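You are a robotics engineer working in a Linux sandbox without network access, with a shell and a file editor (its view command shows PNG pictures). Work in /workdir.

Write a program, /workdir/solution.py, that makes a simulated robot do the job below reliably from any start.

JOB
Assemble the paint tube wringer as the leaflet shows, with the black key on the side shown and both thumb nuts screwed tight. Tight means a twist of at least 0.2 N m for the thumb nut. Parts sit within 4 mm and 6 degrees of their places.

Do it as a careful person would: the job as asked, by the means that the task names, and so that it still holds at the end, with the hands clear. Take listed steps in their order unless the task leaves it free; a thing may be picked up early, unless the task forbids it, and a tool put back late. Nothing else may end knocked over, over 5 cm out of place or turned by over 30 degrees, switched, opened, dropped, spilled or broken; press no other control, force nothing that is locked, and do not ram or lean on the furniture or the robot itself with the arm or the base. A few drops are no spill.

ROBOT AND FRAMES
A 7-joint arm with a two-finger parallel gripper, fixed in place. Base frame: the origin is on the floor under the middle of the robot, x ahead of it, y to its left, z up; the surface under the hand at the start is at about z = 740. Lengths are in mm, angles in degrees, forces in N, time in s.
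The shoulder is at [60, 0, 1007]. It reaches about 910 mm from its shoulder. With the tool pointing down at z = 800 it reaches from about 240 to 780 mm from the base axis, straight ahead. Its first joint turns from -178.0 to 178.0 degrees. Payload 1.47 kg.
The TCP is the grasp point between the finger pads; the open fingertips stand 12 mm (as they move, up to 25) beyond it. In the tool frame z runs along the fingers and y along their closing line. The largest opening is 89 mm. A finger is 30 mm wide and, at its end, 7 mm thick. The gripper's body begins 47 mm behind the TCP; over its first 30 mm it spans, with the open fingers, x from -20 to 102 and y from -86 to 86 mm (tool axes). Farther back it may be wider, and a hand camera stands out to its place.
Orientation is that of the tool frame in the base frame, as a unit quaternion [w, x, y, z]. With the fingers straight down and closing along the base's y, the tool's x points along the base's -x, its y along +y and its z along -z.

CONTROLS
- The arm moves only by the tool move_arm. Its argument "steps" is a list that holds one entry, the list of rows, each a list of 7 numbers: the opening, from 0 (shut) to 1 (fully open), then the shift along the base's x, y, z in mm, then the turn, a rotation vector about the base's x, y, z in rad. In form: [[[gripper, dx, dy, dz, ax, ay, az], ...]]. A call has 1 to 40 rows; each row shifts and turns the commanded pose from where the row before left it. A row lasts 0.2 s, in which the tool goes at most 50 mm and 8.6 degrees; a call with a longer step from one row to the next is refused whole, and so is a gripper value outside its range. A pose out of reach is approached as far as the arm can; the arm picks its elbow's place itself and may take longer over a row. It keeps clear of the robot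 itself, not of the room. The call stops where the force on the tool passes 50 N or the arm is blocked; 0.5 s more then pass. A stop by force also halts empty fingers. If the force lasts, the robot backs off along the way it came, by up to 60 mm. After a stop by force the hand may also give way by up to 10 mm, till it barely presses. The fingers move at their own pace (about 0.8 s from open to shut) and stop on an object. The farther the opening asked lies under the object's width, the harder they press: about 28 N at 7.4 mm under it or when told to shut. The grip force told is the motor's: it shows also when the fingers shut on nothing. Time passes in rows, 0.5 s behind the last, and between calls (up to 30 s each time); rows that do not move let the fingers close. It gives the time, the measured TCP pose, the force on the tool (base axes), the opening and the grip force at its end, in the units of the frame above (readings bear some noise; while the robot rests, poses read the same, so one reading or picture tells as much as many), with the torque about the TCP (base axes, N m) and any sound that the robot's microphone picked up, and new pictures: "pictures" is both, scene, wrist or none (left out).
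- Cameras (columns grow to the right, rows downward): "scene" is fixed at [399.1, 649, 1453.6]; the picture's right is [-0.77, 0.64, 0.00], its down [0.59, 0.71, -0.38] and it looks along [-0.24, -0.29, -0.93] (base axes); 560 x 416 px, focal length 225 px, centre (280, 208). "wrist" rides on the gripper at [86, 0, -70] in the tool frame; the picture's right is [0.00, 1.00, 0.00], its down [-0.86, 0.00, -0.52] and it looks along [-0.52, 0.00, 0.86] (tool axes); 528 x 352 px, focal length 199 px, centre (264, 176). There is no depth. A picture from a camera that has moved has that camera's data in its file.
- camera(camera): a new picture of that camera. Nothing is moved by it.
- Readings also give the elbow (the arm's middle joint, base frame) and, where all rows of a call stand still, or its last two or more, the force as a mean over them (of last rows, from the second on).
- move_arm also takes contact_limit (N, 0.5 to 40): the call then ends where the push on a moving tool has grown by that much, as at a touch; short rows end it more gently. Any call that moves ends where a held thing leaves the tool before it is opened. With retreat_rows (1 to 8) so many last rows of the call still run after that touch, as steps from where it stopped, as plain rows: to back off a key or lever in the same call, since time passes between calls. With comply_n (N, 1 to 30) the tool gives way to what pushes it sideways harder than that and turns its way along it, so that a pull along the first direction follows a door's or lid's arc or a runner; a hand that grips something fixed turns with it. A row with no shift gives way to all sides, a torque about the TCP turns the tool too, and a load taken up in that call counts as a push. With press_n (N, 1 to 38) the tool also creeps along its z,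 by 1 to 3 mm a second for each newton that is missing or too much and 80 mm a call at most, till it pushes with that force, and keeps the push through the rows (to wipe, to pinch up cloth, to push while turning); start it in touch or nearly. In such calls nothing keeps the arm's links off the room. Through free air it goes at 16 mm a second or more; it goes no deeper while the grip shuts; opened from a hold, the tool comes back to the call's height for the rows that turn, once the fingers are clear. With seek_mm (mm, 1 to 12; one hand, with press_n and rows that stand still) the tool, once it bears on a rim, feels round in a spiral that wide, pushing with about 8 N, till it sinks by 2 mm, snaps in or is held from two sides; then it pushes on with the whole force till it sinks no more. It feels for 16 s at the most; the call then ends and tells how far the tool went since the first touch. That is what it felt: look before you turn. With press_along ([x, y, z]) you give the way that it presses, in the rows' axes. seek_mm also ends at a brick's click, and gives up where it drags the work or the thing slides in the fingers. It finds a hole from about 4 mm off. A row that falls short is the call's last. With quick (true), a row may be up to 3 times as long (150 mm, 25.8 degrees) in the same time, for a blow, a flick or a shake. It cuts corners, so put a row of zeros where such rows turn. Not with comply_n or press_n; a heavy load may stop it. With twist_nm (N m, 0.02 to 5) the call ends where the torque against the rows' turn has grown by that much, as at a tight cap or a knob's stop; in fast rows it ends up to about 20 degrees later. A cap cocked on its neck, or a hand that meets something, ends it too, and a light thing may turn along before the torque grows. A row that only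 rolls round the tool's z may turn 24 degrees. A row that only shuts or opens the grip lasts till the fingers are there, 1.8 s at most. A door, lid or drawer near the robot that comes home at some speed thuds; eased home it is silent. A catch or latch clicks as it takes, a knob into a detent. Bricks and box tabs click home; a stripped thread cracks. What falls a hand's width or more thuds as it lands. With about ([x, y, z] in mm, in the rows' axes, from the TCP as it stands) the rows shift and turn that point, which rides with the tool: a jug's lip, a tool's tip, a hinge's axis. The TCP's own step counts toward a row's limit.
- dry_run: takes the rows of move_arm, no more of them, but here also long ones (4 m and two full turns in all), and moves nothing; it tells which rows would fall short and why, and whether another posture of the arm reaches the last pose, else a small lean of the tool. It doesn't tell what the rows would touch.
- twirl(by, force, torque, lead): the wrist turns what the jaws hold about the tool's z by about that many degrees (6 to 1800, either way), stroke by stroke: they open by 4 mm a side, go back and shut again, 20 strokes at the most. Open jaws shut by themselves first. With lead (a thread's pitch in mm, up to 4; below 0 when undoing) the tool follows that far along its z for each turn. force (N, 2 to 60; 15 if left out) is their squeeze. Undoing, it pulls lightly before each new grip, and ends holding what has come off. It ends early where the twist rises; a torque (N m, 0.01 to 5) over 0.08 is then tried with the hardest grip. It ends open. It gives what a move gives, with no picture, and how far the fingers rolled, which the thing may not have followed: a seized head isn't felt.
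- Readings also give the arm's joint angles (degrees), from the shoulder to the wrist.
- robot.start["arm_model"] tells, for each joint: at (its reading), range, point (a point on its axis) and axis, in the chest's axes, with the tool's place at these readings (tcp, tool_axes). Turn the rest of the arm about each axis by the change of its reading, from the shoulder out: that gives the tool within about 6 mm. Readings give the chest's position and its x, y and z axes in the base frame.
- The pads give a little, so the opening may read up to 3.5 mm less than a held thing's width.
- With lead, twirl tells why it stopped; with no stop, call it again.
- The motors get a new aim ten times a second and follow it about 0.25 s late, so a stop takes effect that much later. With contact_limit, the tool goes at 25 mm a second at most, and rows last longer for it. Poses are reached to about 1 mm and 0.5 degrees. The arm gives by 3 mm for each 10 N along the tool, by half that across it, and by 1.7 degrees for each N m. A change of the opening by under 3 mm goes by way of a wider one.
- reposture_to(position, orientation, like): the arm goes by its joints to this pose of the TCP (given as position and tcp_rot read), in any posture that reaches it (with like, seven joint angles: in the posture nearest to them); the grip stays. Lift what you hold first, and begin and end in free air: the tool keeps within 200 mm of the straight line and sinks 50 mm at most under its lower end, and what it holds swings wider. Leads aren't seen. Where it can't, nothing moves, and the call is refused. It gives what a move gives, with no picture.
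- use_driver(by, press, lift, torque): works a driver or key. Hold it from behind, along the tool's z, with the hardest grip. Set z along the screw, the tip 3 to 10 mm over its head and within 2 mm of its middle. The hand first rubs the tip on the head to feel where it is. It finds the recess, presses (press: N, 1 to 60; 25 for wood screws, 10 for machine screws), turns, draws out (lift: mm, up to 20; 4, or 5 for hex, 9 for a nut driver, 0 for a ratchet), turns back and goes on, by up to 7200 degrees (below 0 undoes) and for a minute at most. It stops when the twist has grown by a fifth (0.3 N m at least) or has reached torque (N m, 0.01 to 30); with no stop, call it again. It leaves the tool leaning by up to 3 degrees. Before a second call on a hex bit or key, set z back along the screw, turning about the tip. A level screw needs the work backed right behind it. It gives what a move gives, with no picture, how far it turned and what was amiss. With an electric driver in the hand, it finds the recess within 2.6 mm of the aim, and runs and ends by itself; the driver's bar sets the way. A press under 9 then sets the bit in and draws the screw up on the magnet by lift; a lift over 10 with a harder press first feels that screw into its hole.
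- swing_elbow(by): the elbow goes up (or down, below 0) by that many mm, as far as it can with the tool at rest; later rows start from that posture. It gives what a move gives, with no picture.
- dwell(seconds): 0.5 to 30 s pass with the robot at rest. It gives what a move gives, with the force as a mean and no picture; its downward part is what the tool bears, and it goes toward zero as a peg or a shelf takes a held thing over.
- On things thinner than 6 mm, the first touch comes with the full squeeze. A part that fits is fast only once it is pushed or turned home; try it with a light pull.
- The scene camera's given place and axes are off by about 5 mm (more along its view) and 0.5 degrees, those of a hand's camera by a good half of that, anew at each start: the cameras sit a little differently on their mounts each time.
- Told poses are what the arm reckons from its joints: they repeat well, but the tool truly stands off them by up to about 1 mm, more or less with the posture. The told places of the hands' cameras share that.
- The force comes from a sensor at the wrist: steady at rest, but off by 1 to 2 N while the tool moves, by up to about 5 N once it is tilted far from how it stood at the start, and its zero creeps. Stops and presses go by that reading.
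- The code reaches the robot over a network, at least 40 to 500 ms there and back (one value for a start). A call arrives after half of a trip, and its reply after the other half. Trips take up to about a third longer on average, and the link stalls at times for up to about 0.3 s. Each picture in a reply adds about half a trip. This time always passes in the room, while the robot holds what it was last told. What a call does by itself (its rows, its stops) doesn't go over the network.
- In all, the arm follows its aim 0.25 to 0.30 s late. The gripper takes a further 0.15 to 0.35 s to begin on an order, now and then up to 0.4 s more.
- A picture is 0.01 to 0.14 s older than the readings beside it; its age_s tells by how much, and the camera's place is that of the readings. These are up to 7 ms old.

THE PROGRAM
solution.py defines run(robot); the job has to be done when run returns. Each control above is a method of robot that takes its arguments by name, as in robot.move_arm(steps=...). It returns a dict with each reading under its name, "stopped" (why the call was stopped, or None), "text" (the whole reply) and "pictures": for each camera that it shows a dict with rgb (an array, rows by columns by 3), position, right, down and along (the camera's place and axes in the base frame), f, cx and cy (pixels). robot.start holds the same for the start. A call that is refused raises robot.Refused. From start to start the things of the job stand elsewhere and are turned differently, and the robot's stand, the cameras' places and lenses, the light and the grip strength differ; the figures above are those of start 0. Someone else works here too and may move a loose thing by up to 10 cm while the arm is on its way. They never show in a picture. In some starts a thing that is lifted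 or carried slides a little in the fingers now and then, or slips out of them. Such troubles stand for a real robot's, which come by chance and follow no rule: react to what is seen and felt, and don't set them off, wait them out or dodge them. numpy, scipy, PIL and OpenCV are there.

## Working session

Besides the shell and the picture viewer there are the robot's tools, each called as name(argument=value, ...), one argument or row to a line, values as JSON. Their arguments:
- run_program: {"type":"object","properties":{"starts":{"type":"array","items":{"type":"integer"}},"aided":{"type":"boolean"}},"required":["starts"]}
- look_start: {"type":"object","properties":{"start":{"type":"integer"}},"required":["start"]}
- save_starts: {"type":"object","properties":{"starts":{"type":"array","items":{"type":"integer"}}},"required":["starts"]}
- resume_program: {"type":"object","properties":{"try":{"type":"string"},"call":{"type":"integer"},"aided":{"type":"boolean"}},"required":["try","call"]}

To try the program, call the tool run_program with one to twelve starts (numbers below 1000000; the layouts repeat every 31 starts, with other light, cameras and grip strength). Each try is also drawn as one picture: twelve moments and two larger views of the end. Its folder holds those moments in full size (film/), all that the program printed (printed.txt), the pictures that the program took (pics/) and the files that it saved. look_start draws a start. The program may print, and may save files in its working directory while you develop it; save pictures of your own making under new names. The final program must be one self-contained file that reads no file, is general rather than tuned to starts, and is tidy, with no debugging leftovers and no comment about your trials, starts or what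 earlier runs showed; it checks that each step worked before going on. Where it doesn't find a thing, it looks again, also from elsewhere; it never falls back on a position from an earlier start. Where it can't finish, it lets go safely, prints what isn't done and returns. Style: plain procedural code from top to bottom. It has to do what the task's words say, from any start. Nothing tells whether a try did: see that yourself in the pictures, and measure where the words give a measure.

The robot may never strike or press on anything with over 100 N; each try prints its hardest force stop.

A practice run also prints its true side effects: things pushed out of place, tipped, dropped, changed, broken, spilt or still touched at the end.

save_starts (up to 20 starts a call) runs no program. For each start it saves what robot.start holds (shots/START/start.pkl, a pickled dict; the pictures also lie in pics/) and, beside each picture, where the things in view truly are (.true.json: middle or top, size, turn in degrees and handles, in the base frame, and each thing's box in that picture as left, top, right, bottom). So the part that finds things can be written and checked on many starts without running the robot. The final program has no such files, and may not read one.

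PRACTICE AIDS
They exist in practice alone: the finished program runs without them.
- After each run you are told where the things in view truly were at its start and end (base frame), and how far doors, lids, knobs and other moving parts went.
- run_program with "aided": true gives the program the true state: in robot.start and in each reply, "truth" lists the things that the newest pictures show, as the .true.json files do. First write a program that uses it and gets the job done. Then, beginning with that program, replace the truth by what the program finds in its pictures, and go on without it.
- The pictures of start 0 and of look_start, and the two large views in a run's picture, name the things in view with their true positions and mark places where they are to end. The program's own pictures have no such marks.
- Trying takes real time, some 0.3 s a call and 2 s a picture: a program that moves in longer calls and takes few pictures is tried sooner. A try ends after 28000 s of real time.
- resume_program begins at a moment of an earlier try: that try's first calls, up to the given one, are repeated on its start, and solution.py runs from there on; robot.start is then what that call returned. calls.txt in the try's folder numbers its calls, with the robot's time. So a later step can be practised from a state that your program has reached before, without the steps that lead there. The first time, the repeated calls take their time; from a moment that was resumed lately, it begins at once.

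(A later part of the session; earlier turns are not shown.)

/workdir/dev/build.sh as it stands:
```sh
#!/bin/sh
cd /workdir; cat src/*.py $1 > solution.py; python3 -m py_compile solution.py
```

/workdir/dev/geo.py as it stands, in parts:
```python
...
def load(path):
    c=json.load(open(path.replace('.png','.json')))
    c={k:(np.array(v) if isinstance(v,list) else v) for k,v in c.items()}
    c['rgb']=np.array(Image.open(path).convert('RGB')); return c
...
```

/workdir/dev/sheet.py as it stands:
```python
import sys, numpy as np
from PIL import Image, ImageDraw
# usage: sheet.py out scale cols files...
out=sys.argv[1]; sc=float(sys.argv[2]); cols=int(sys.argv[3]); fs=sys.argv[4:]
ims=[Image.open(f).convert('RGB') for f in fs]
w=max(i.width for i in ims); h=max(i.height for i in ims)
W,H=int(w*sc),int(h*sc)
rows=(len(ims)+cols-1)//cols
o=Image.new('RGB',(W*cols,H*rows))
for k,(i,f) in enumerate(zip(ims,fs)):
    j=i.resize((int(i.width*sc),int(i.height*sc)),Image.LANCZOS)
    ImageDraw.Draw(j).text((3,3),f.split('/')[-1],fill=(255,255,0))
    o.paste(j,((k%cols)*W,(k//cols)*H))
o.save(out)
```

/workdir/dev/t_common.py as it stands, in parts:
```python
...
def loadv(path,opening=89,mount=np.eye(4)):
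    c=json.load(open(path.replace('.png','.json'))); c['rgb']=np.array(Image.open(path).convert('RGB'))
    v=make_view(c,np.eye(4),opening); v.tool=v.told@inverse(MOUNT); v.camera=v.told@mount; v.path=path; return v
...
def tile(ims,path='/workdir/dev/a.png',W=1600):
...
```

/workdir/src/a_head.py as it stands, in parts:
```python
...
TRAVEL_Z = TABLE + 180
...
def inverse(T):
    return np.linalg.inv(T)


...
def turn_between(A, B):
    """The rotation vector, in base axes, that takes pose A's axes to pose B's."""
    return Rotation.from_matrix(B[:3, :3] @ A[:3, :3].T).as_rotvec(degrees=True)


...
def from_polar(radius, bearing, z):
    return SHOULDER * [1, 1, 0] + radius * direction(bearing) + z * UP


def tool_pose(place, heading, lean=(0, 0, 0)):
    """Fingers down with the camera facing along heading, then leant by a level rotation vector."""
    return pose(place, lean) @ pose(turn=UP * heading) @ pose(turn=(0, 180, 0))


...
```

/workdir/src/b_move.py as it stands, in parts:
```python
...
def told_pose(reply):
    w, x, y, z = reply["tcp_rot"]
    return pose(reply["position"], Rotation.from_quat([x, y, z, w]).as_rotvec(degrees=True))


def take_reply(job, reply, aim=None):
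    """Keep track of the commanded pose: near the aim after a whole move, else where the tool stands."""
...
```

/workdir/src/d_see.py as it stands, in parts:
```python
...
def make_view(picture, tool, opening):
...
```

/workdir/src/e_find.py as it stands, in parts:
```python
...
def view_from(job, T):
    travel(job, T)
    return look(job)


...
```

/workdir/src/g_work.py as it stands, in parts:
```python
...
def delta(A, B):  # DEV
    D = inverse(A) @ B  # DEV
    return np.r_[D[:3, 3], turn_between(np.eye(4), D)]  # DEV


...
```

```bash
cd /workdir && sed -e 's/np.float64//g; s/: the force on the tool.*tool got//' runs/010_start0/printed.txt | cut -c1-220
```

```text
   stock [('bri', (0.85), 186.0, -50.0, -0.0), ('bea', (0.78), 1.0, 83.0, 16.0), ('thu', (0.75), 71.0, 120.0, 7.0), ('bea', (0.72), 266.0, -93.0, 16.0), ('thu', (0.72), 129.0, -175.0, 7.0), ('rim', (0.6), -249.0, -126.0,
   key side -35 83.71318926130023 12.151988710675921
rimmed roller 69
   stock [('rim', (0.75), -249.0, -126.0, 27.0), ('key', (0.42), -228.0, -53.0, 27.0), ('cra', (0.4), -239.0, -90.0, 1.0)]
   grasp True 2.8 0.0 0.0 16
   pre None 0.06 [ 3.1000e-01  4.2000e-01 -0.0000e+00  2.0000e-02  0.0000e+00  1.7998e+02]
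rimmed roller 109
   stock [('rim', (0.76), -249.0, -126.0, 27.0), ('key', (0.42), -228.0, -53.0, 27.0), ('cra', (0.38), -239.0, -90.0, 1.0)]
   grasp True 2.8 0.01 0.0 16
   pre None 0.07 [ 6.0000e-01  2.5000e-01 -5.0000e-02  5.0000e-02 -0.0000e+00  1.7991e+02]
rimmed roller 150
   stock [('rim', (0.75), -249.0, -126.0, 27.0), ('key', (0.41), -228.0, -53.0, 27.0), ('cra', (0.39), -239.0, -90.0, 1.0)]
   grasp True 2.8 0.0 0.0 16
   pre None 0.02 [ 4.0e-01  6.7e-01 -5.0e-02  4.0e-02 -0.0e+00  1.8e+02]
rimmed roller 192
   stock [('rim', (0.75), -249.0, -126.0, 27.0), ('cra', (0.38), -239.0, -90.0, 1.0), ('key', (0.37), -228.0, -53.0, 27.0)]
   grasp True 2.8 0.0 0.0 16
   pre None 0.03 [ 5.1000e-01  6.1000e-01 -1.1000e-01 -8.0000e-02 -0.0000e+00 -1.7998e+02]
rimmed roller 238
   stock [('rim', (0.75), -249.0, -126.0, 27.0), ('rim', (0.41), -230.0, -52.0, 27.0), ('cra', (0.38), -239.0, -90.0, 0.0)]
   grasp True 2.8 0.0 0.0 16
   pre None 0.02 [ 3.300e-01  3.400e-01  3.000e-02  2.000e-02 -0.000e+00  1.799e+02]
rimmed roller 282
   stock [('rim', (0.76), -249.0, -126.0, 27.0), ('key', (0.43), -228.0, -53.0, 27.0), ('cra', (0.4), -239.0, -90.0, 1.0)]
   grasp True 2.8 0.0 0.0 16
   pre None 0.64 [-2.2000e-01  3.2000e-01 -1.2000e-01 -7.0000e-02  0.0000e+00  1.7977e+02]
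   multi 0.85 [-0.12  0.09 -0.   -0.    0.17  0.04] [176.09 422.   766.84] -61.13
   shut 25.5 [-0.3, -0.5, 0.7] 0.72 [-1.36  0.2   0.04 -0.14 -0.23 -0.06]
   free fit 0.76 [ 0.84  0.05  0.71  0.   -0.6  -0.03]
   lifted None 25.5 0.89 [-0.45  0.03 -0.12 -0.    0.07  0.04]
   in hand 25.5 0.81 [ 0.07 -0.92 -0.14 -0.   -0.02 -0.1 ]
   frame 0.88 [ 0.05  0.09 -0.39  0.01  0.02  0.  ]
   lowered (0, 0) stopped in row 6 [ 0.25  0.   66.44] [-0.3, -0.8, -0.7]
   lowered [1.2 0. ] stopped in row 6 [ 0.95  0.5  67.34] [-0.4, -0.5, 0.4]
   lowered [0.6  1.04] stopped in row 5 [ 0.85  1.4  68.44] [0.6, 0.1, -0.5]
   lowered [-0.6   1.04] stopped in row 6 [-0.35  0.5  66.94] [0.7, -0.6, -0.3]
   lowered [-1.2  0. ] None [-0.95  0.1  16.24] [0.6, -0.2, -0.4]
   sits 0.8 [-0.04  0.19  0.58  0.18 -0.22 -0.38]
key roller 392
   stock [('key', (0.63), -228.0, -53.0, 27.0), ('cra', (0.53), -239.0, -89.0, 0.0)]
   grasp True 0.12 0.01 0.0 0
   pre None 0.67 [-0.15 -0.34 -0.06 -0.   -0.02 -0.04]
   multi 0.75 [-0.04  0.09 -0.32 -0.   -0.02 -0.01] [242.46 459.55 766.38] -61.09
   shut 25.5 [0.9, -0.4, 1.0] 0.43 [ 0.45  0.61 -0.5  -0.08  0.44 -0.09]
   free fit 0.55 [ 0.04  0.12 -0.03  0.02  1.02  0.11]
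   lifted None 25.5 0.55 [ 0.04  0.    0.54  0.    0.06 -0.01]
   in hand 25.5 0.56 [ 0.12 -0.23  0.16 -0.01  0.05 -0.15]
   frame 0.63 [-0.16 -0.09 -0.08  0.   -0.01  0.01]
   lowered (0, 0) stopped in row 12 [0.46 0.27 0.08] [0.3, -0.6, 1.0]
   sits 0.66 [ 0.4   0.57 -0.01 -0.18  0.21 -0.27]
bearing block 446
   stock [('bea', (0.75), 1.0, 84.0, 16.0), ('thu', (0.74), 71.0, 120.0, 7.0)]
   grasp True 2.57 7.5 7.5 0
   pre None 0.88 [-0.49  0.26 -0.01 -0.   -0.01  0.27]
   multi 0.9 [ 0.15  0.02 -0.12 -0.02 -0.02 -0.41] [501.07 393.59 756.21] 57.69
   shut 20.9 [0.5, -0.2, 1.0] 0.79 [ 0.24  1.15  0.29 -0.35 -0.16  0.13]
   free fit 0.83 [ 0.08  1.3  -0.83  0.32  0.   -0.02]
   lifted None 20.9 0.82 [ 0.08  0.52 -0.91 -0.59 -0.03 -0.01]
   in hand 20.9 0.84 [-0.26 -0.92 -0.24 -1.99 -0.09 -0.01]
   frame 0.61 [-0.02  0.01 -0.69 -0.   -0.   -0.06]
   lowered (0, 0) stopped in row 3 [1.00e-02 8.50e-01 3.37e+01] [-1.0, -1.0, 1.3]
   lowered [1.2 0. ] stopped in row 3 [ 1.01  0.05 33.6 ] [-0.5, -0.6, 1.4]
   lowered [0.6  1.04] stopped in row 3 [-0.69  1.05 34.2 ] [0.7, 0.3, 0.1]
   lowered [-0.6   1.04] stopped in row 3 [-0.59  0.55 33.  ] [-0.4, -0.8, 0.8]
   lowered [-1.2  0. ] stopped in row 8 [-1.39 -0.85  0.9 ] [0.1, -0.1, 1.5]
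   sits 0.89 [-0.01  0.18  0.12 -0.23 -0.07 -1.25]
bearing block 517
   stock [('bri', (0.95), 186.0, -51.0, -0.0), ('thu', (0.72), 129.0, -174.0, 7.0), ('bea', (0.66), 267.0, -93.0, 16.0)]
   grasp True 0.14 0.01 0.0 0
   pre None 0.91 [ 0.12 -0.34  0.01  0.01  0.   -0.07]
   multi 0.89 [-0.02  0.25 -0.32  0.04  0.01  0.06] [564.29  80.81 756.1 ] 146.83
   shut 21.1 [0.3, -0.1, 0.9] 0.87 [-0.22  0.33 -0.7   0.   -0.08  0.32]
   free fit 0.85 [-0.05  0.58 -0.56  0.06 -0.04 -0.  ]
   lifted None 20.9 0.8 [ 0.09  0.97 -1.22 -0.26  0.    0.  ]
   in hand 20.9 0.84 [-0.07  1.28 -1.13 -2.01 -0.02 -0.03]
   frame 0.71 [ 0.2   0.13 -0.19 -0.   -0.   -0.03]
   lowered (0, 0) stopped in row 4 [ 0.17 -0.73 30.89] [-0.3, -0.7, 0.3]
   lowered [1.2 0. ] stopped in row 3 [ 0.67  0.17 31.89] [0.1, -0.6, 0.6]
   lowered [0.6  1.04] stopped in row 3 [ 0.17  1.67 33.29] [0.5, -0.3, 0.0]
   lowered [-0.6   1.04] stopped in row 3 [-0.53  1.07 32.29] [0.6, -1.1, 0.9]
   lowered [-1.2  0. ] stopped in row 9 [-0.33 -0.33  0.09] [0.2, -0.1, 1.4]
   sits 0.84 [-0.15 -0.    0.23  0.16 -0.38 -0.94]
bridge plate 587
   stock [('bri', (0.89), 185.0, -50.0, -0.0), ('thu', (0.71), 129.0, -174.0, 7.0)]
   grasp True 0.17 0.04 0.0 0
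   pre None 0.76 [ 0.29 -0.13  0.13  0.01 -0.01  0.03]
   multi 0.86 [-0.18  0.05  0.16 -0.01 -0.04  0.04] [537.18 168.77 740.15] 54.34
   shut 14.1 [-0.1, -0.5, 2.6] 0.79 [ 1.1   0.11 -0.36  0.2   0.07 -0.22]
   free fit 0.79 [ 0.    0.01 -0.01  0.03  0.01  0.01]
   lifted None 14.1 0.74 [ 0.15  0.23 -0.17  0.04  0.05 -0.09]
   in hand 14.1 0.75 [-0.18 -0.66 -0.14  0.01 -0.28  0.09]
   frame 0.91 [-0.05 -0.01 -0.23  0.   -0.01 -0.03]
   lowered (0, 0) stopped in row 6 [-0.22  0.06  0.07] [0.6, -0.7, 0.5]
   sits 0.73 [ 0.6   0.9  -0.36  0.32  0.02 -0.06]
```

View /workdir/runs/010_start0/film.png

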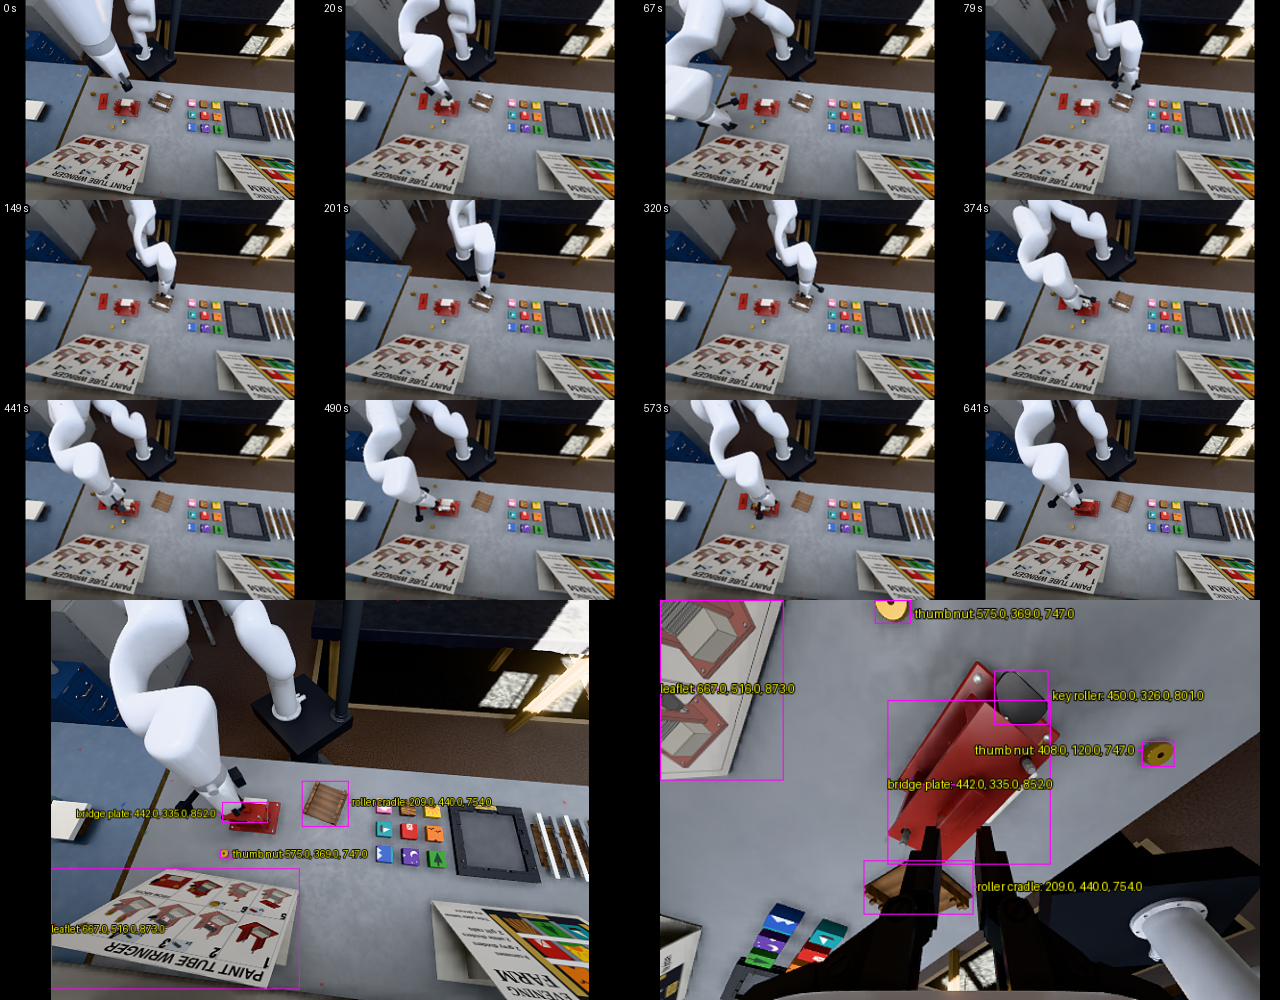

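```bash
cd /workdir && grep -n "wrist" runs/010_start0/calls.txt | sed -n '24,200p' | cut -c1-60 | tr '\n' ';' | head -c 1500; echo; head -c 600 runs/010_start0/calls.txt; ls runs/010_start0/pics/*wrist.png | wc -l;  python3 dev/sheet.py dev/b.png 0.6 5 $(ls runs/010_start0/pics/*_wrist.png | tail -n 45)
```

```text
1 3.4 s move_arm
2 4.3 s move_arm
3 6.7 s move_arm
4 7.6 s move_arm
5 10.5 s move_arm
6 11.4 s move_arm
7 14.2 s move_arm
8 15.1 s move_arm
9 18.9 s move_arm
10 19.8 s move_arm
11 22.6 s move_arm
12 23.4 s move_arm
13 26.4 s move_arm
14 27.3 s move_arm
15 30.3 s move_arm
16 31.2 s move_arm
17 34.2 s move_arm
18 35.1 s move_arm
19 37.9 s move_arm
20 38.8 s move_arm
21 67.5 s move_arm
22 68.4 s move_arm
23 69.2 s move_arm
24 73.0 s move_arm
25 73.9 s move_arm
26 78.9 s move_arm
27 79.8 s move_arm
28 107.8 s move_arm
29 108.7 s move_arm
30 112.4 s move_arm
31 113.3 s move_arm
32 118.3 s move_arm
67
```

View /workdir/dev/b.png

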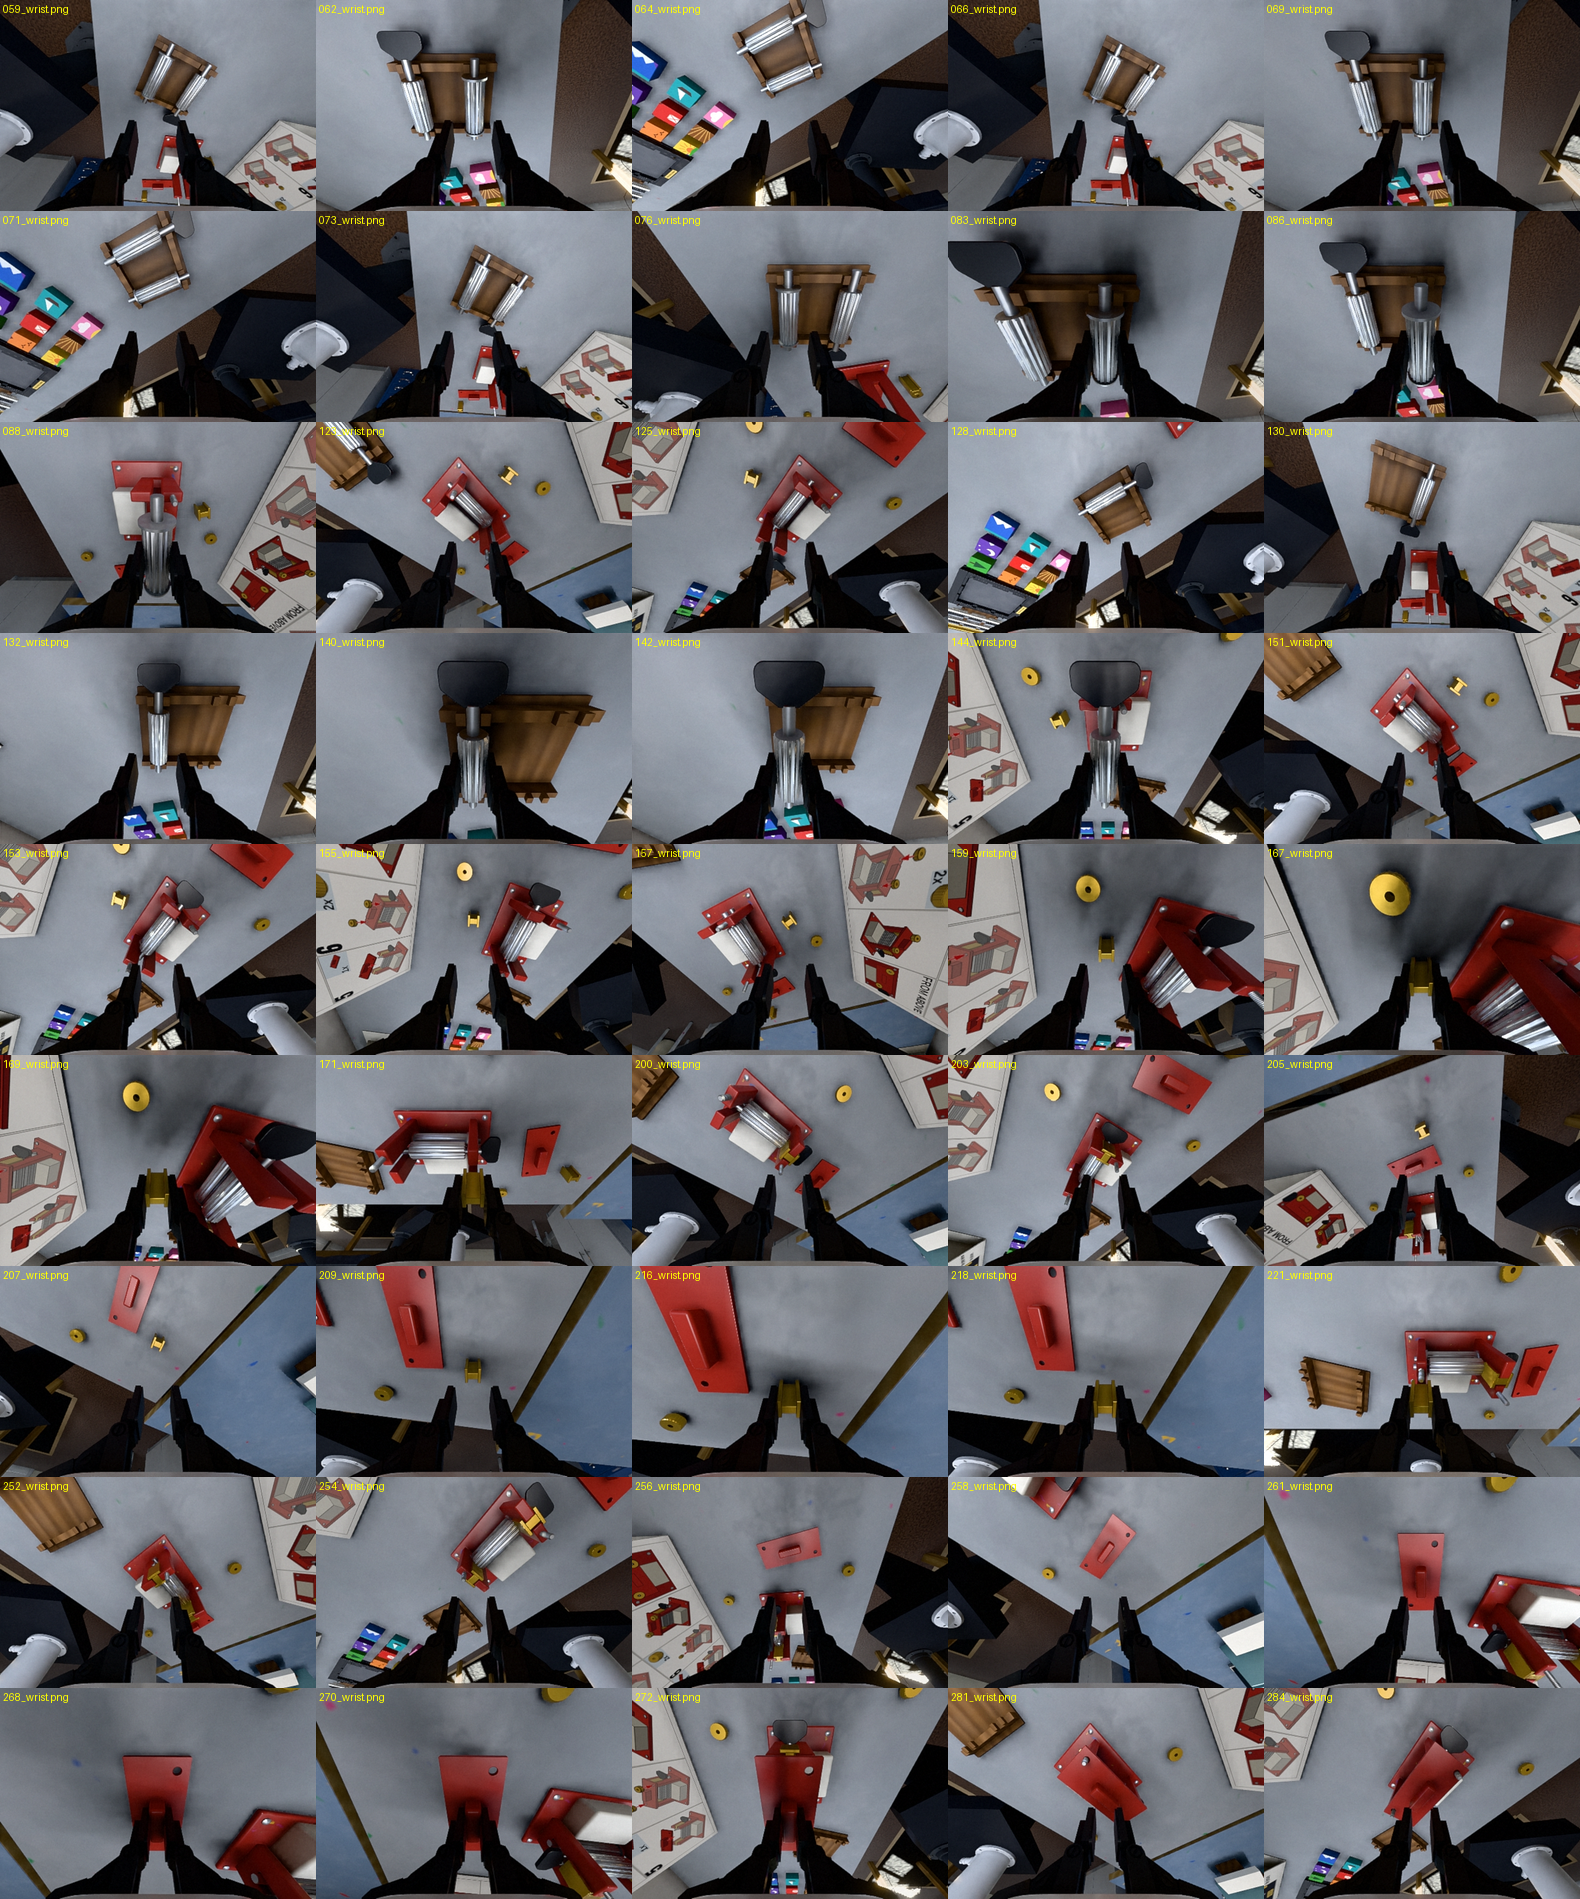

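```bash
cd /workdir && cat > dev/t10.py <<'E'
exec(open('/workdir/dev/t_common.py').read())
S=pickle.load(open('runs/010_start0/s0.pkl','rb')); M=S['mount']; print(M[:3,3])
ims=[]
for n in (167,169,171,216,218,221):
    v=loadv(f'runs/010_start0/pics/{n}_wrist.png',21,M)
    im=np.clip(255*(v.rgb/255)**0.6,0,255).astype(np.uint8)[170:290,214:314]
    im=cv2.resize(im,None,fx=5,fy=5,interpolation=cv2.INTER_CUBIC)
    im[::6,250]=(0,255,0); im[300,::6]=(0,255,0)
    ims.append(im)
tile(ims)
E
python3 dev/t10.py
```

```text
[ 0.8  -0.5   1.48]
```

View /workdir/dev/a.png

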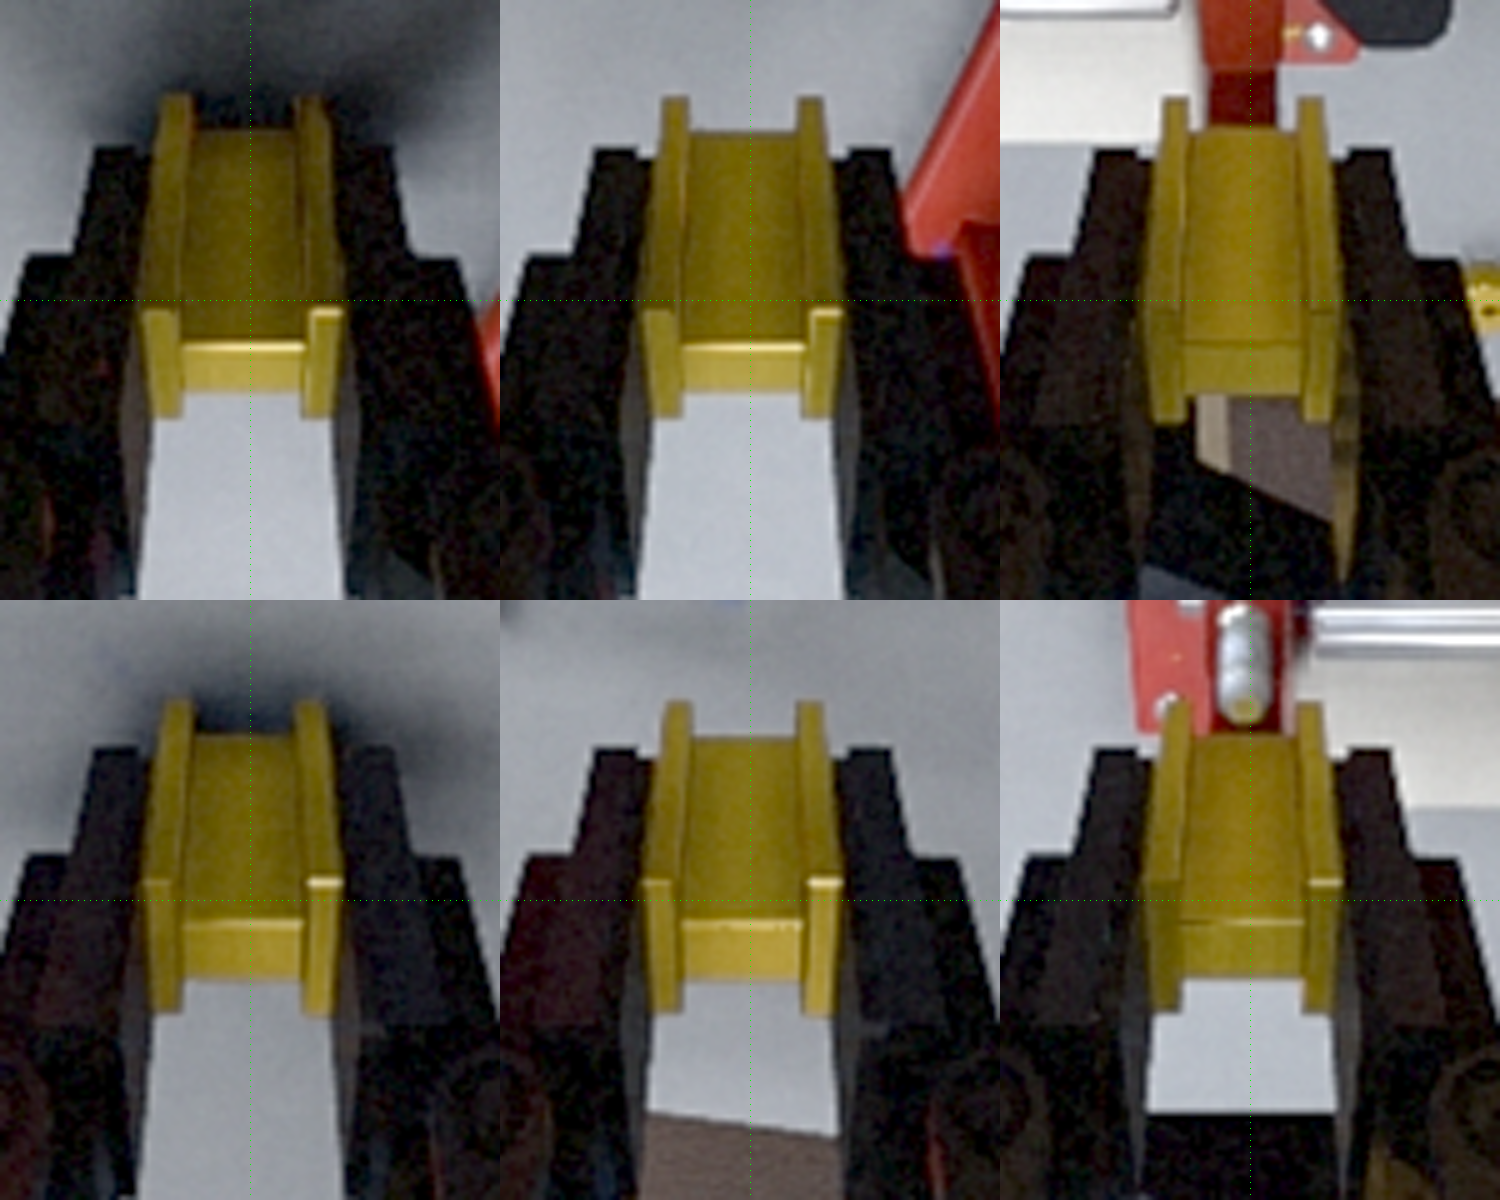

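```bash
cd /workdir && cat runs/010_start0/pics/088_wrist.json; echo; cat > dev/t10.py <<'E'
exec(open('/workdir/dev/t_common.py').read())
S=pickle.load(open('runs/010_start0/s0.pkl','rb')); M=S['mount']; print(M[:3,3])
ims=[]
for n in (83,86,88,268,270,272):
    v=loadv(f'runs/010_start0/pics/{n:03d}_wrist.png',21,M)
    im=np.clip(255*(v.rgb/255)**0.6,0,255).astype(np.uint8)[100:310,198:330]
    im=cv2.resize(im,None,fx=4,fy=4,interpolation=cv2.INTER_CUBIC)
    im[::6,264]=(0,255,0); im[300,::6]=(0,255,0)
    ims.append(im)
tile(ims)
st=pickle.load(open('shots/0/start.pkl','rb')); print({k:st[k] for k in ('position','tcp_rot')}, {k:v for k,v in st['pictures']['wrist'].items() if k!='rgb'})
E
python3 dev/t10.py
```

```text
{"position": [379.7, 398.3, 965.8], "right": [0.7024, 0.7118, -0.0021], "down": [0.6106, -0.6011, 0.5156], "along": [0.3657, -0.3634, -0.8568], "f": 198.6, "cx": 264.0, "cy": 176.0, "age_s": 0.029}
[ 0.8  -0.5   1.48]
{'position': [371.7, 383.9, 1121.2], 'tcp_rot': [0.002, -0.001, 1.0, 0.0]} {'position': array([ 285.6,  384.1, 1190.2]), 'right': array([-0.,  1.,  0.]), 'down': array([0.85, 0.  , 0.52]), 'along': array([ 0.52,  0.  , -0.85]), 'f': 198.6, 'cx': 264.0, 'cy': 176.0, 'age_s': 0.021}
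```

View /workdir/dev/a.png

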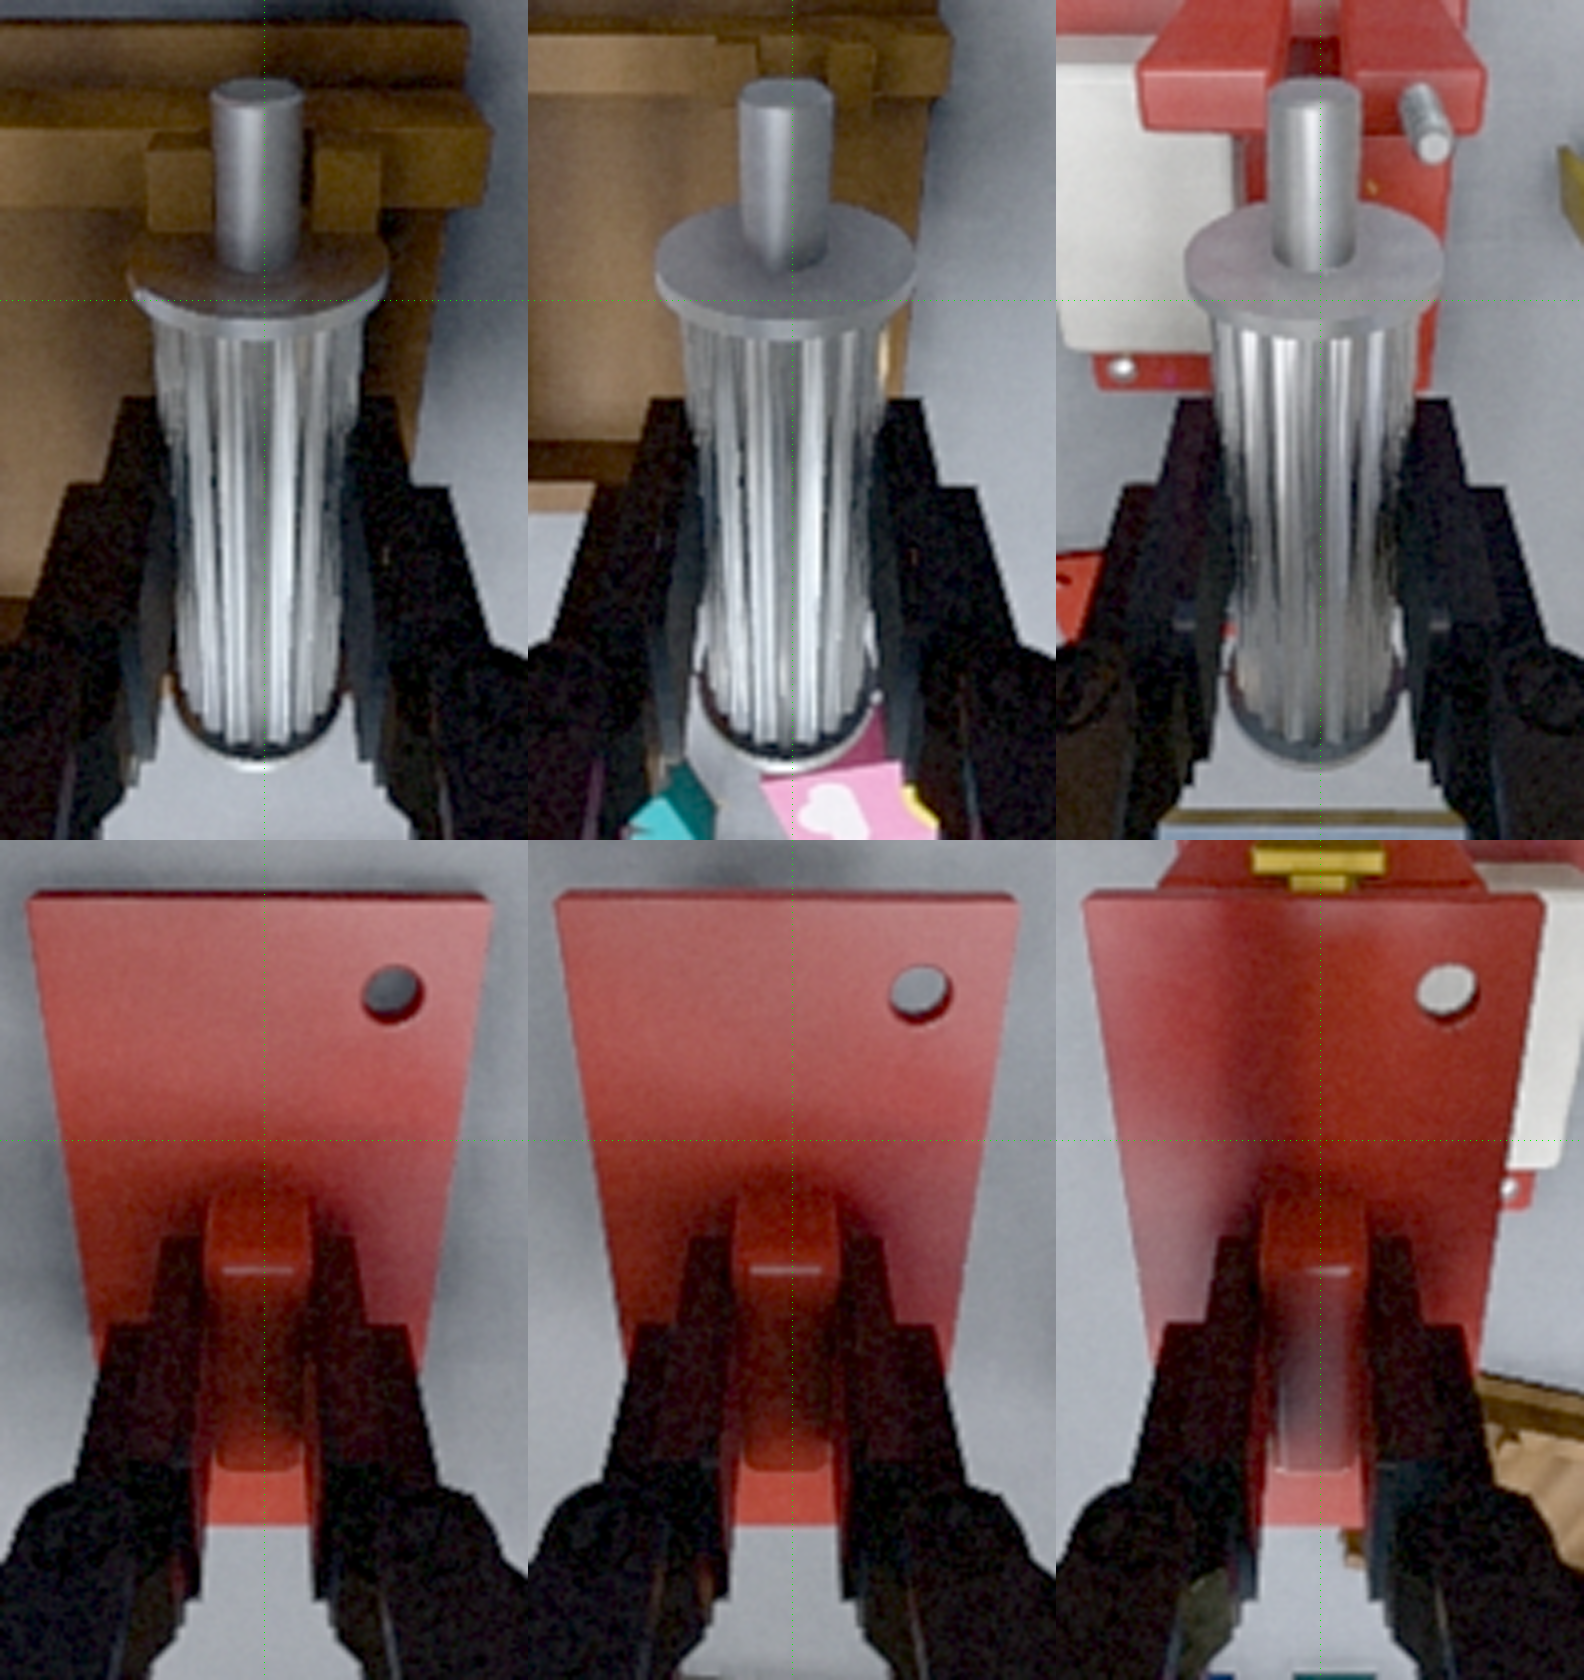

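```bash
cd /workdir && cat > dev/main2.py <<'E'
def run(robot):
    job = SimpleNamespace(robot=robot, grip=1.0, mount=np.eye(4), loose=[], fitted=[], held=None)
    take_reply(job, robot.start)
    np.set_printoptions(precision=2,suppress=True,linewidth=200)
    for b,h in ((50,-45),(50,135),(50,225),(50,-100),(70,120),(70,-60),(20,200),(20,-70),(20,-70),(20,100)):
        T=tool_pose(from_polar(520,b,TRAVEL_Z),h)
        v=view_from(job,T)
        D=inverse(job.tool)@v.told
        print(b,h,D[:3,3],Rotation.from_matrix(D[:3,:3]).as_euler('zyx',degrees=True),delta(T,job.tool),job.reply['tcp_rot'],job.reply['position'])
E
dev/build.sh dev/main2.py
```

```text
(no output)
```

run_program(
  starts=[0],
)

```text
start 0: the program ran to its end; ended at 50 s after 20 calls; force stops 0; side effects: none; picture: runs/011_start0/film.png
truly, at the start (base frame, mm): rimmed roller middle [175.0, 421.0, 767.0], turned -61.0 degrees; key roller middle [248.0, 446.0, 767.0], turned -61.0 degrees; bearing block middle [500.0, 393.0, 756.0], turned 59.0 degrees; bearing block middle [563.0, 80.0, 756.0], turned 146.0 degrees; bridge plate middle [536.0, 168.0, 752.0], turned -126.0 degrees; thumb nut middle [575.0, 369.0, 747.0], turned 88.0 degrees; thumb nut middle [408.0, 120.0, 747.0], turned -71.0 degrees; roller cradle middle [208.0, 439.0, 754.0], turned -61.0 degrees; leaflet middle [667.0, 516.0, 873.0], turned -48.0 degrees
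truly, at the end (base frame, mm): rimmed roller middle [175.0, 421.0, 767.0], turned -61.0 degrees; key roller middle [248.0, 446.0, 767.0], turned -61.0 degrees; bearing block middle [500.0, 393.0, 756.0], turned 59.0 degrees; bearing block middle [563.0, 80.0, 756.0], turned 146.0 degrees; bridge plate middle [536.0, 168.0, 752.0], turned -126.0 degrees; thumb nut middle [575.0, 369.0, 747.0], turned 88.0 degrees; thumb nut middle [408.0, 120.0, 747.0], turned -71.0 degrees; leaflet middle [667.0, 516.0, 873.0], turned -48.0 degrees; blank canvas middle [914.0, -40.0, 793.0], turned -45.0 degrees
50 -45 [ 85.94   0.73 -69.63] [ 89.97 -30.98   0.01] [-0.07  0.15 -0.2   0.06 -0.15  0.03] [0.001, 0.383, 0.924, -0.001] [394.4, 398.4, 920.2]
50 135 [ 86.    -0.27 -69.16] [ 90.02 -31.18   0.13] [ 0.28 -0.22 -0.8  -0.04 -0.11  0.03] [0.0, 0.924, -0.383, -0.001] [394.6, 398.3, 920.8]
50 225 [ 86.7   -0.33 -69.11] [ 89.95 -31.07   0.04] [ 0.29  0.21 -0.7  -0.15  0.06 -0.18] [0.001, 0.923, 0.384, 0.001] [394.6, 398.4, 920.7]
50 -100 [ 86.79   0.57 -69.38] [ 90.02 -31.1   -0.  ] [ 0.33 -0.21  0.3  -0.16  0.01 -0.02] [0.001, 0.766, 0.643, 0.001] [394.1, 398.7, 919.7]
70 120 [ 86.39   0.07 -69.21] [ 89.99 -31.24   0.  ] [-0.13  0.1   0.1   0.02  0.26 -0.25] [0.001, 0.867, -0.498, 0.002] [237.7, 488.7, 919.9]
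70 -60 [ 86.3    0.06 -69.3 ] [ 90.01 -31.11  -0.01] [ 0.03  0.07  0.1  -0.11 -0.2   0.26] [0.002, 0.502, 0.865, 0.0] [237.9, 488.7, 919.9]
20 200 [ 86.8   -0.4  -69.24] [ 89.99 -31.2    0.04] [-0.08  0.98  0.5   0.23  0.04 -0.15] [-0.002, 0.985, 0.175, 0.0] [548.9, 176.9, 919.5]
20 -70 [ 86.59   0.59 -69.3 ] [ 90.02 -31.07   0.03] [-0.85 -0.14  0.5  -0.09  0.07 -0.11] [0.0, 0.573, 0.82, 0.001] [548.8, 177.0, 919.5]
20 -70 [ 86.59   0.59 -69.4 ] [ 90.03 -31.07   0.03] [-0.85 -0.14  0.5  -0.09  0.07 -0.11] [0.0, 0.573, 0.82, 0.001] [548.8, 177.0, 919.5]
20 100 [ 86.02  -0.38 -69.4 ] [ 89.95 -31.16  -0.1 ] [-0.02 -0.17  0.    0.34 -0.13  0.1 ] [-0.003, 0.765, -0.643, 0.001] [548.8, 177.9, 920.0]
```

```bash
cd /workdir && cat > dev/main2.py <<'E'
def run(robot):
    job = SimpleNamespace(robot=robot, grip=1.0, mount=np.eye(4), loose=[], fitted=[], held=None)
    take_reply(job, robot.start)
    np.set_printoptions(precision=2,suppress=True,linewidth=200)
    T=tool_pose(from_polar(520,10,TRAVEL_Z),200)
    v=view_from(job,T); C0=v.told; P0=job.tool; cmd=np.zeros(3)
    for d,kw in [((0,0,-15),{}),((0,0,-15),dict(contact_limit=4)),((0,0,-15),dict(contact_limit=4)),((.5,0,0),{}),((.5,0,0),{}),((.5,0,0),{}),((0,.5,0),{}),((0,.5,0),{}),((0,.5,0),{}),((-1,-1,0),{}),((-.5,-.5,0),{}),((0,0,10),{}),((0,0,-10),{}),((0,0,10),{}),((0,0,-10),{}),((20,0,0),{}),((-20,0,0),{}),((0,20,0),{}),((0,-20,0),{}),((0,0,0),{})]:
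        r=robot.move_arm(steps=[[[1,*d,0,0,0],[1,0,0,0,0,0,0]]],pictures='wrist',**kw); cmd+=d
        P=told_pose(r); C=make_view(r['pictures']['wrist'],P,89).told
        Pc=C@inverse(C0)@P0
        print(d,'cam',Pc[:3,3]-P0[:3,3]-cmd,turn_between(P0,Pc),'read',P[:3,3]-P0[:3,3]-cmd,turn_between(P0,P))
E
dev/build.sh dev/main2.py
```

```text
(no output)
```

run_program(
  starts=[0],
)

```text
start 0: the program ran to its end; ended at 31 s after 22 calls; force stops 0; side effects: none; picture: runs/012_start0/film.png
truly, at the start (base frame, mm): rimmed roller middle [175.0, 421.0, 767.0], turned -61.0 degrees; key roller middle [248.0, 446.0, 767.0], turned -61.0 degrees; bearing block middle [500.0, 393.0, 756.0], turned 59.0 degrees; bearing block middle [563.0, 80.0, 756.0], turned 146.0 degrees; bridge plate middle [536.0, 168.0, 752.0], turned -126.0 degrees; thumb nut middle [575.0, 369.0, 747.0], turned 88.0 degrees; thumb nut middle [408.0, 120.0, 747.0], turned -71.0 degrees; roller cradle middle [208.0, 439.0, 754.0], turned -61.0 degrees; leaflet middle [667.0, 516.0, 873.0], turned -48.0 degrees
truly, at the end (base frame, mm): rimmed roller middle [175.0, 421.0, 767.0], turned -61.0 degrees; key roller middle [248.0, 446.0, 767.0], turned -61.0 degrees; bearing block middle [500.0, 393.0, 756.0], turned 59.0 degrees; bearing block middle [563.0, 80.0, 756.0], turned 146.0 degrees; bridge plate middle [536.0, 168.0, 752.0], turned -126.0 degrees; thumb nut middle [575.0, 369.0, 747.0], turned 88.0 degrees; thumb nut middle [408.0, 120.0, 747.0], turned -71.0 degrees; blank canvas middle [914.0, -40.0, 793.0], turned -45.0 degrees; canvas block middle [914.0, -40.0, 762.0], turned -45.0 degrees; leaflet middle [667.0, 516.0, 873.0], turned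 -48.0 degrees
(0, 0, -15) cam [ 0.6  -0.25 -0.25] [ 0.04 -0.09 -0.01] read [0.7 0.3 0.1] [ 0.02 -0.11 -0.  ]
(0, 0, -15) cam [ 0.22 -0.34  0.33] [ 0.04 -0.11 -0.01] read [0.4 0.1 0.4] [ 0.02 -0.11 -0.  ]
(0, 0, -15) cam [ 0.43 -0.34  0.42] [ 0.03 -0.12 -0.02] read [0.6 0.  0.5] [ 0.02 -0.11 -0.  ]
(0.5, 0, 0) cam [-0.05 -0.24  0.59] [ 0.04 -0.13 -0.01] read [0.1 0.  0.7] [ 0.02 -0.11 -0.  ]
(0.5, 0, 0) cam [ 0.53 -0.13  0.31] [ 0.04 -0.12 -0.02] read [1.  0.  0.7] [ 0.02 -0.11 -0.  ]
(0.5, 0, 0) cam [ 0.03 -0.13  0.31] [ 0.04 -0.12 -0.02] read [0.4 0.  0.7] [ 0.02 -0.11 -0.  ]
(0, 0.5, 0) cam [ 0.03 -0.63  0.31] [ 0.04 -0.12 -0.02] read [ 0.4 -0.4  0.7] [ 0.02 -0.11 -0.  ]
(0, 0.5, 0) cam [ 1.04 -0.37  0.42] [ 0.03 -0.11  0.  ] read [1.4 0.  0.4] [ 0.02 -0.11 -0.  ]
(0, 0.5, 0) cam [-0.06 -0.23  0.3 ] [ 0.04 -0.12 -0.01] read [ 0.3 -0.1  0.5] [ 0.02 -0.11 -0.  ]
(-1, -1, 0) cam [0.46 0.06 0.29] [ 0.04 -0.13 -0.01] read [0.5 0.  0.2] [ 0.02 -0.11 -0.  ]
(-0.5, -0.5, 0) cam [ 0.46 -0.22  0.58] [ 0.06 -0.13 -0.  ] read [0.3 0.1 0.5] [ 0.02 -0.11 -0.  ]
(0, 0, 10) cam [ 0.67 -0.32  0.17] [ 0.05 -0.14 -0.01] read [0.8 0.1 0.4] [ 0.02 -0.11 -0.  ]
(0, 0, -10) cam [ 0.33 -0.35  0.62] [ 0.02 -0.12 -0.02] read [ 0.6 -0.2  0.9] [ 0.02 -0.11 -0.  ]
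(0, 0, 10) cam [ 0.17 -0.34  0.27] [ 0.05 -0.15 -0.  ] read [ 0.3 -0.2  0.4] [ 0.02 -0.11 -0.  ]
(0, 0, -10) cam [ 0.35 -0.33  0.39] [ 0.05 -0.13 -0.01] read [ 0.8 -0.3  0.4] [ 0.02 -0.11 -0.  ]
(20, 0, 0) cam [ 0.22 -0.55  0.14] [ 0.04 -0.1  -0.  ] read [ 0.4 -0.2  0.2] [ 0.02 -0.11 -0.  ]
(-20, 0, 0) cam [ 0.47  0.05 -0.22] [ 0.04 -0.14  0.  ] read [0.2 0.4 0. ] [ 0.02 -0.11 -0.  ]
(0, 20, 0) cam [ 0.2   0.07 -0.41] [ 0.01 -0.07  0.03] read [ 0.4  0.4 -0.4] [ 0.02 -0.11 -0.  ]
(0, -20, 0) cam [-0.18 -0.57 -0.1 ] [ 0.06 -0.12 -0.04] read [ 0.1 -0.3  0. ] [ 0.02 -0.11 -0.  ]
(0, 0, 0) cam [-0.07 -0.22 -0.09] [ 0.05 -0.11 -0.01] read [0.1 0.  0. ] [ 0.02 -0.11 -0.  ]
```

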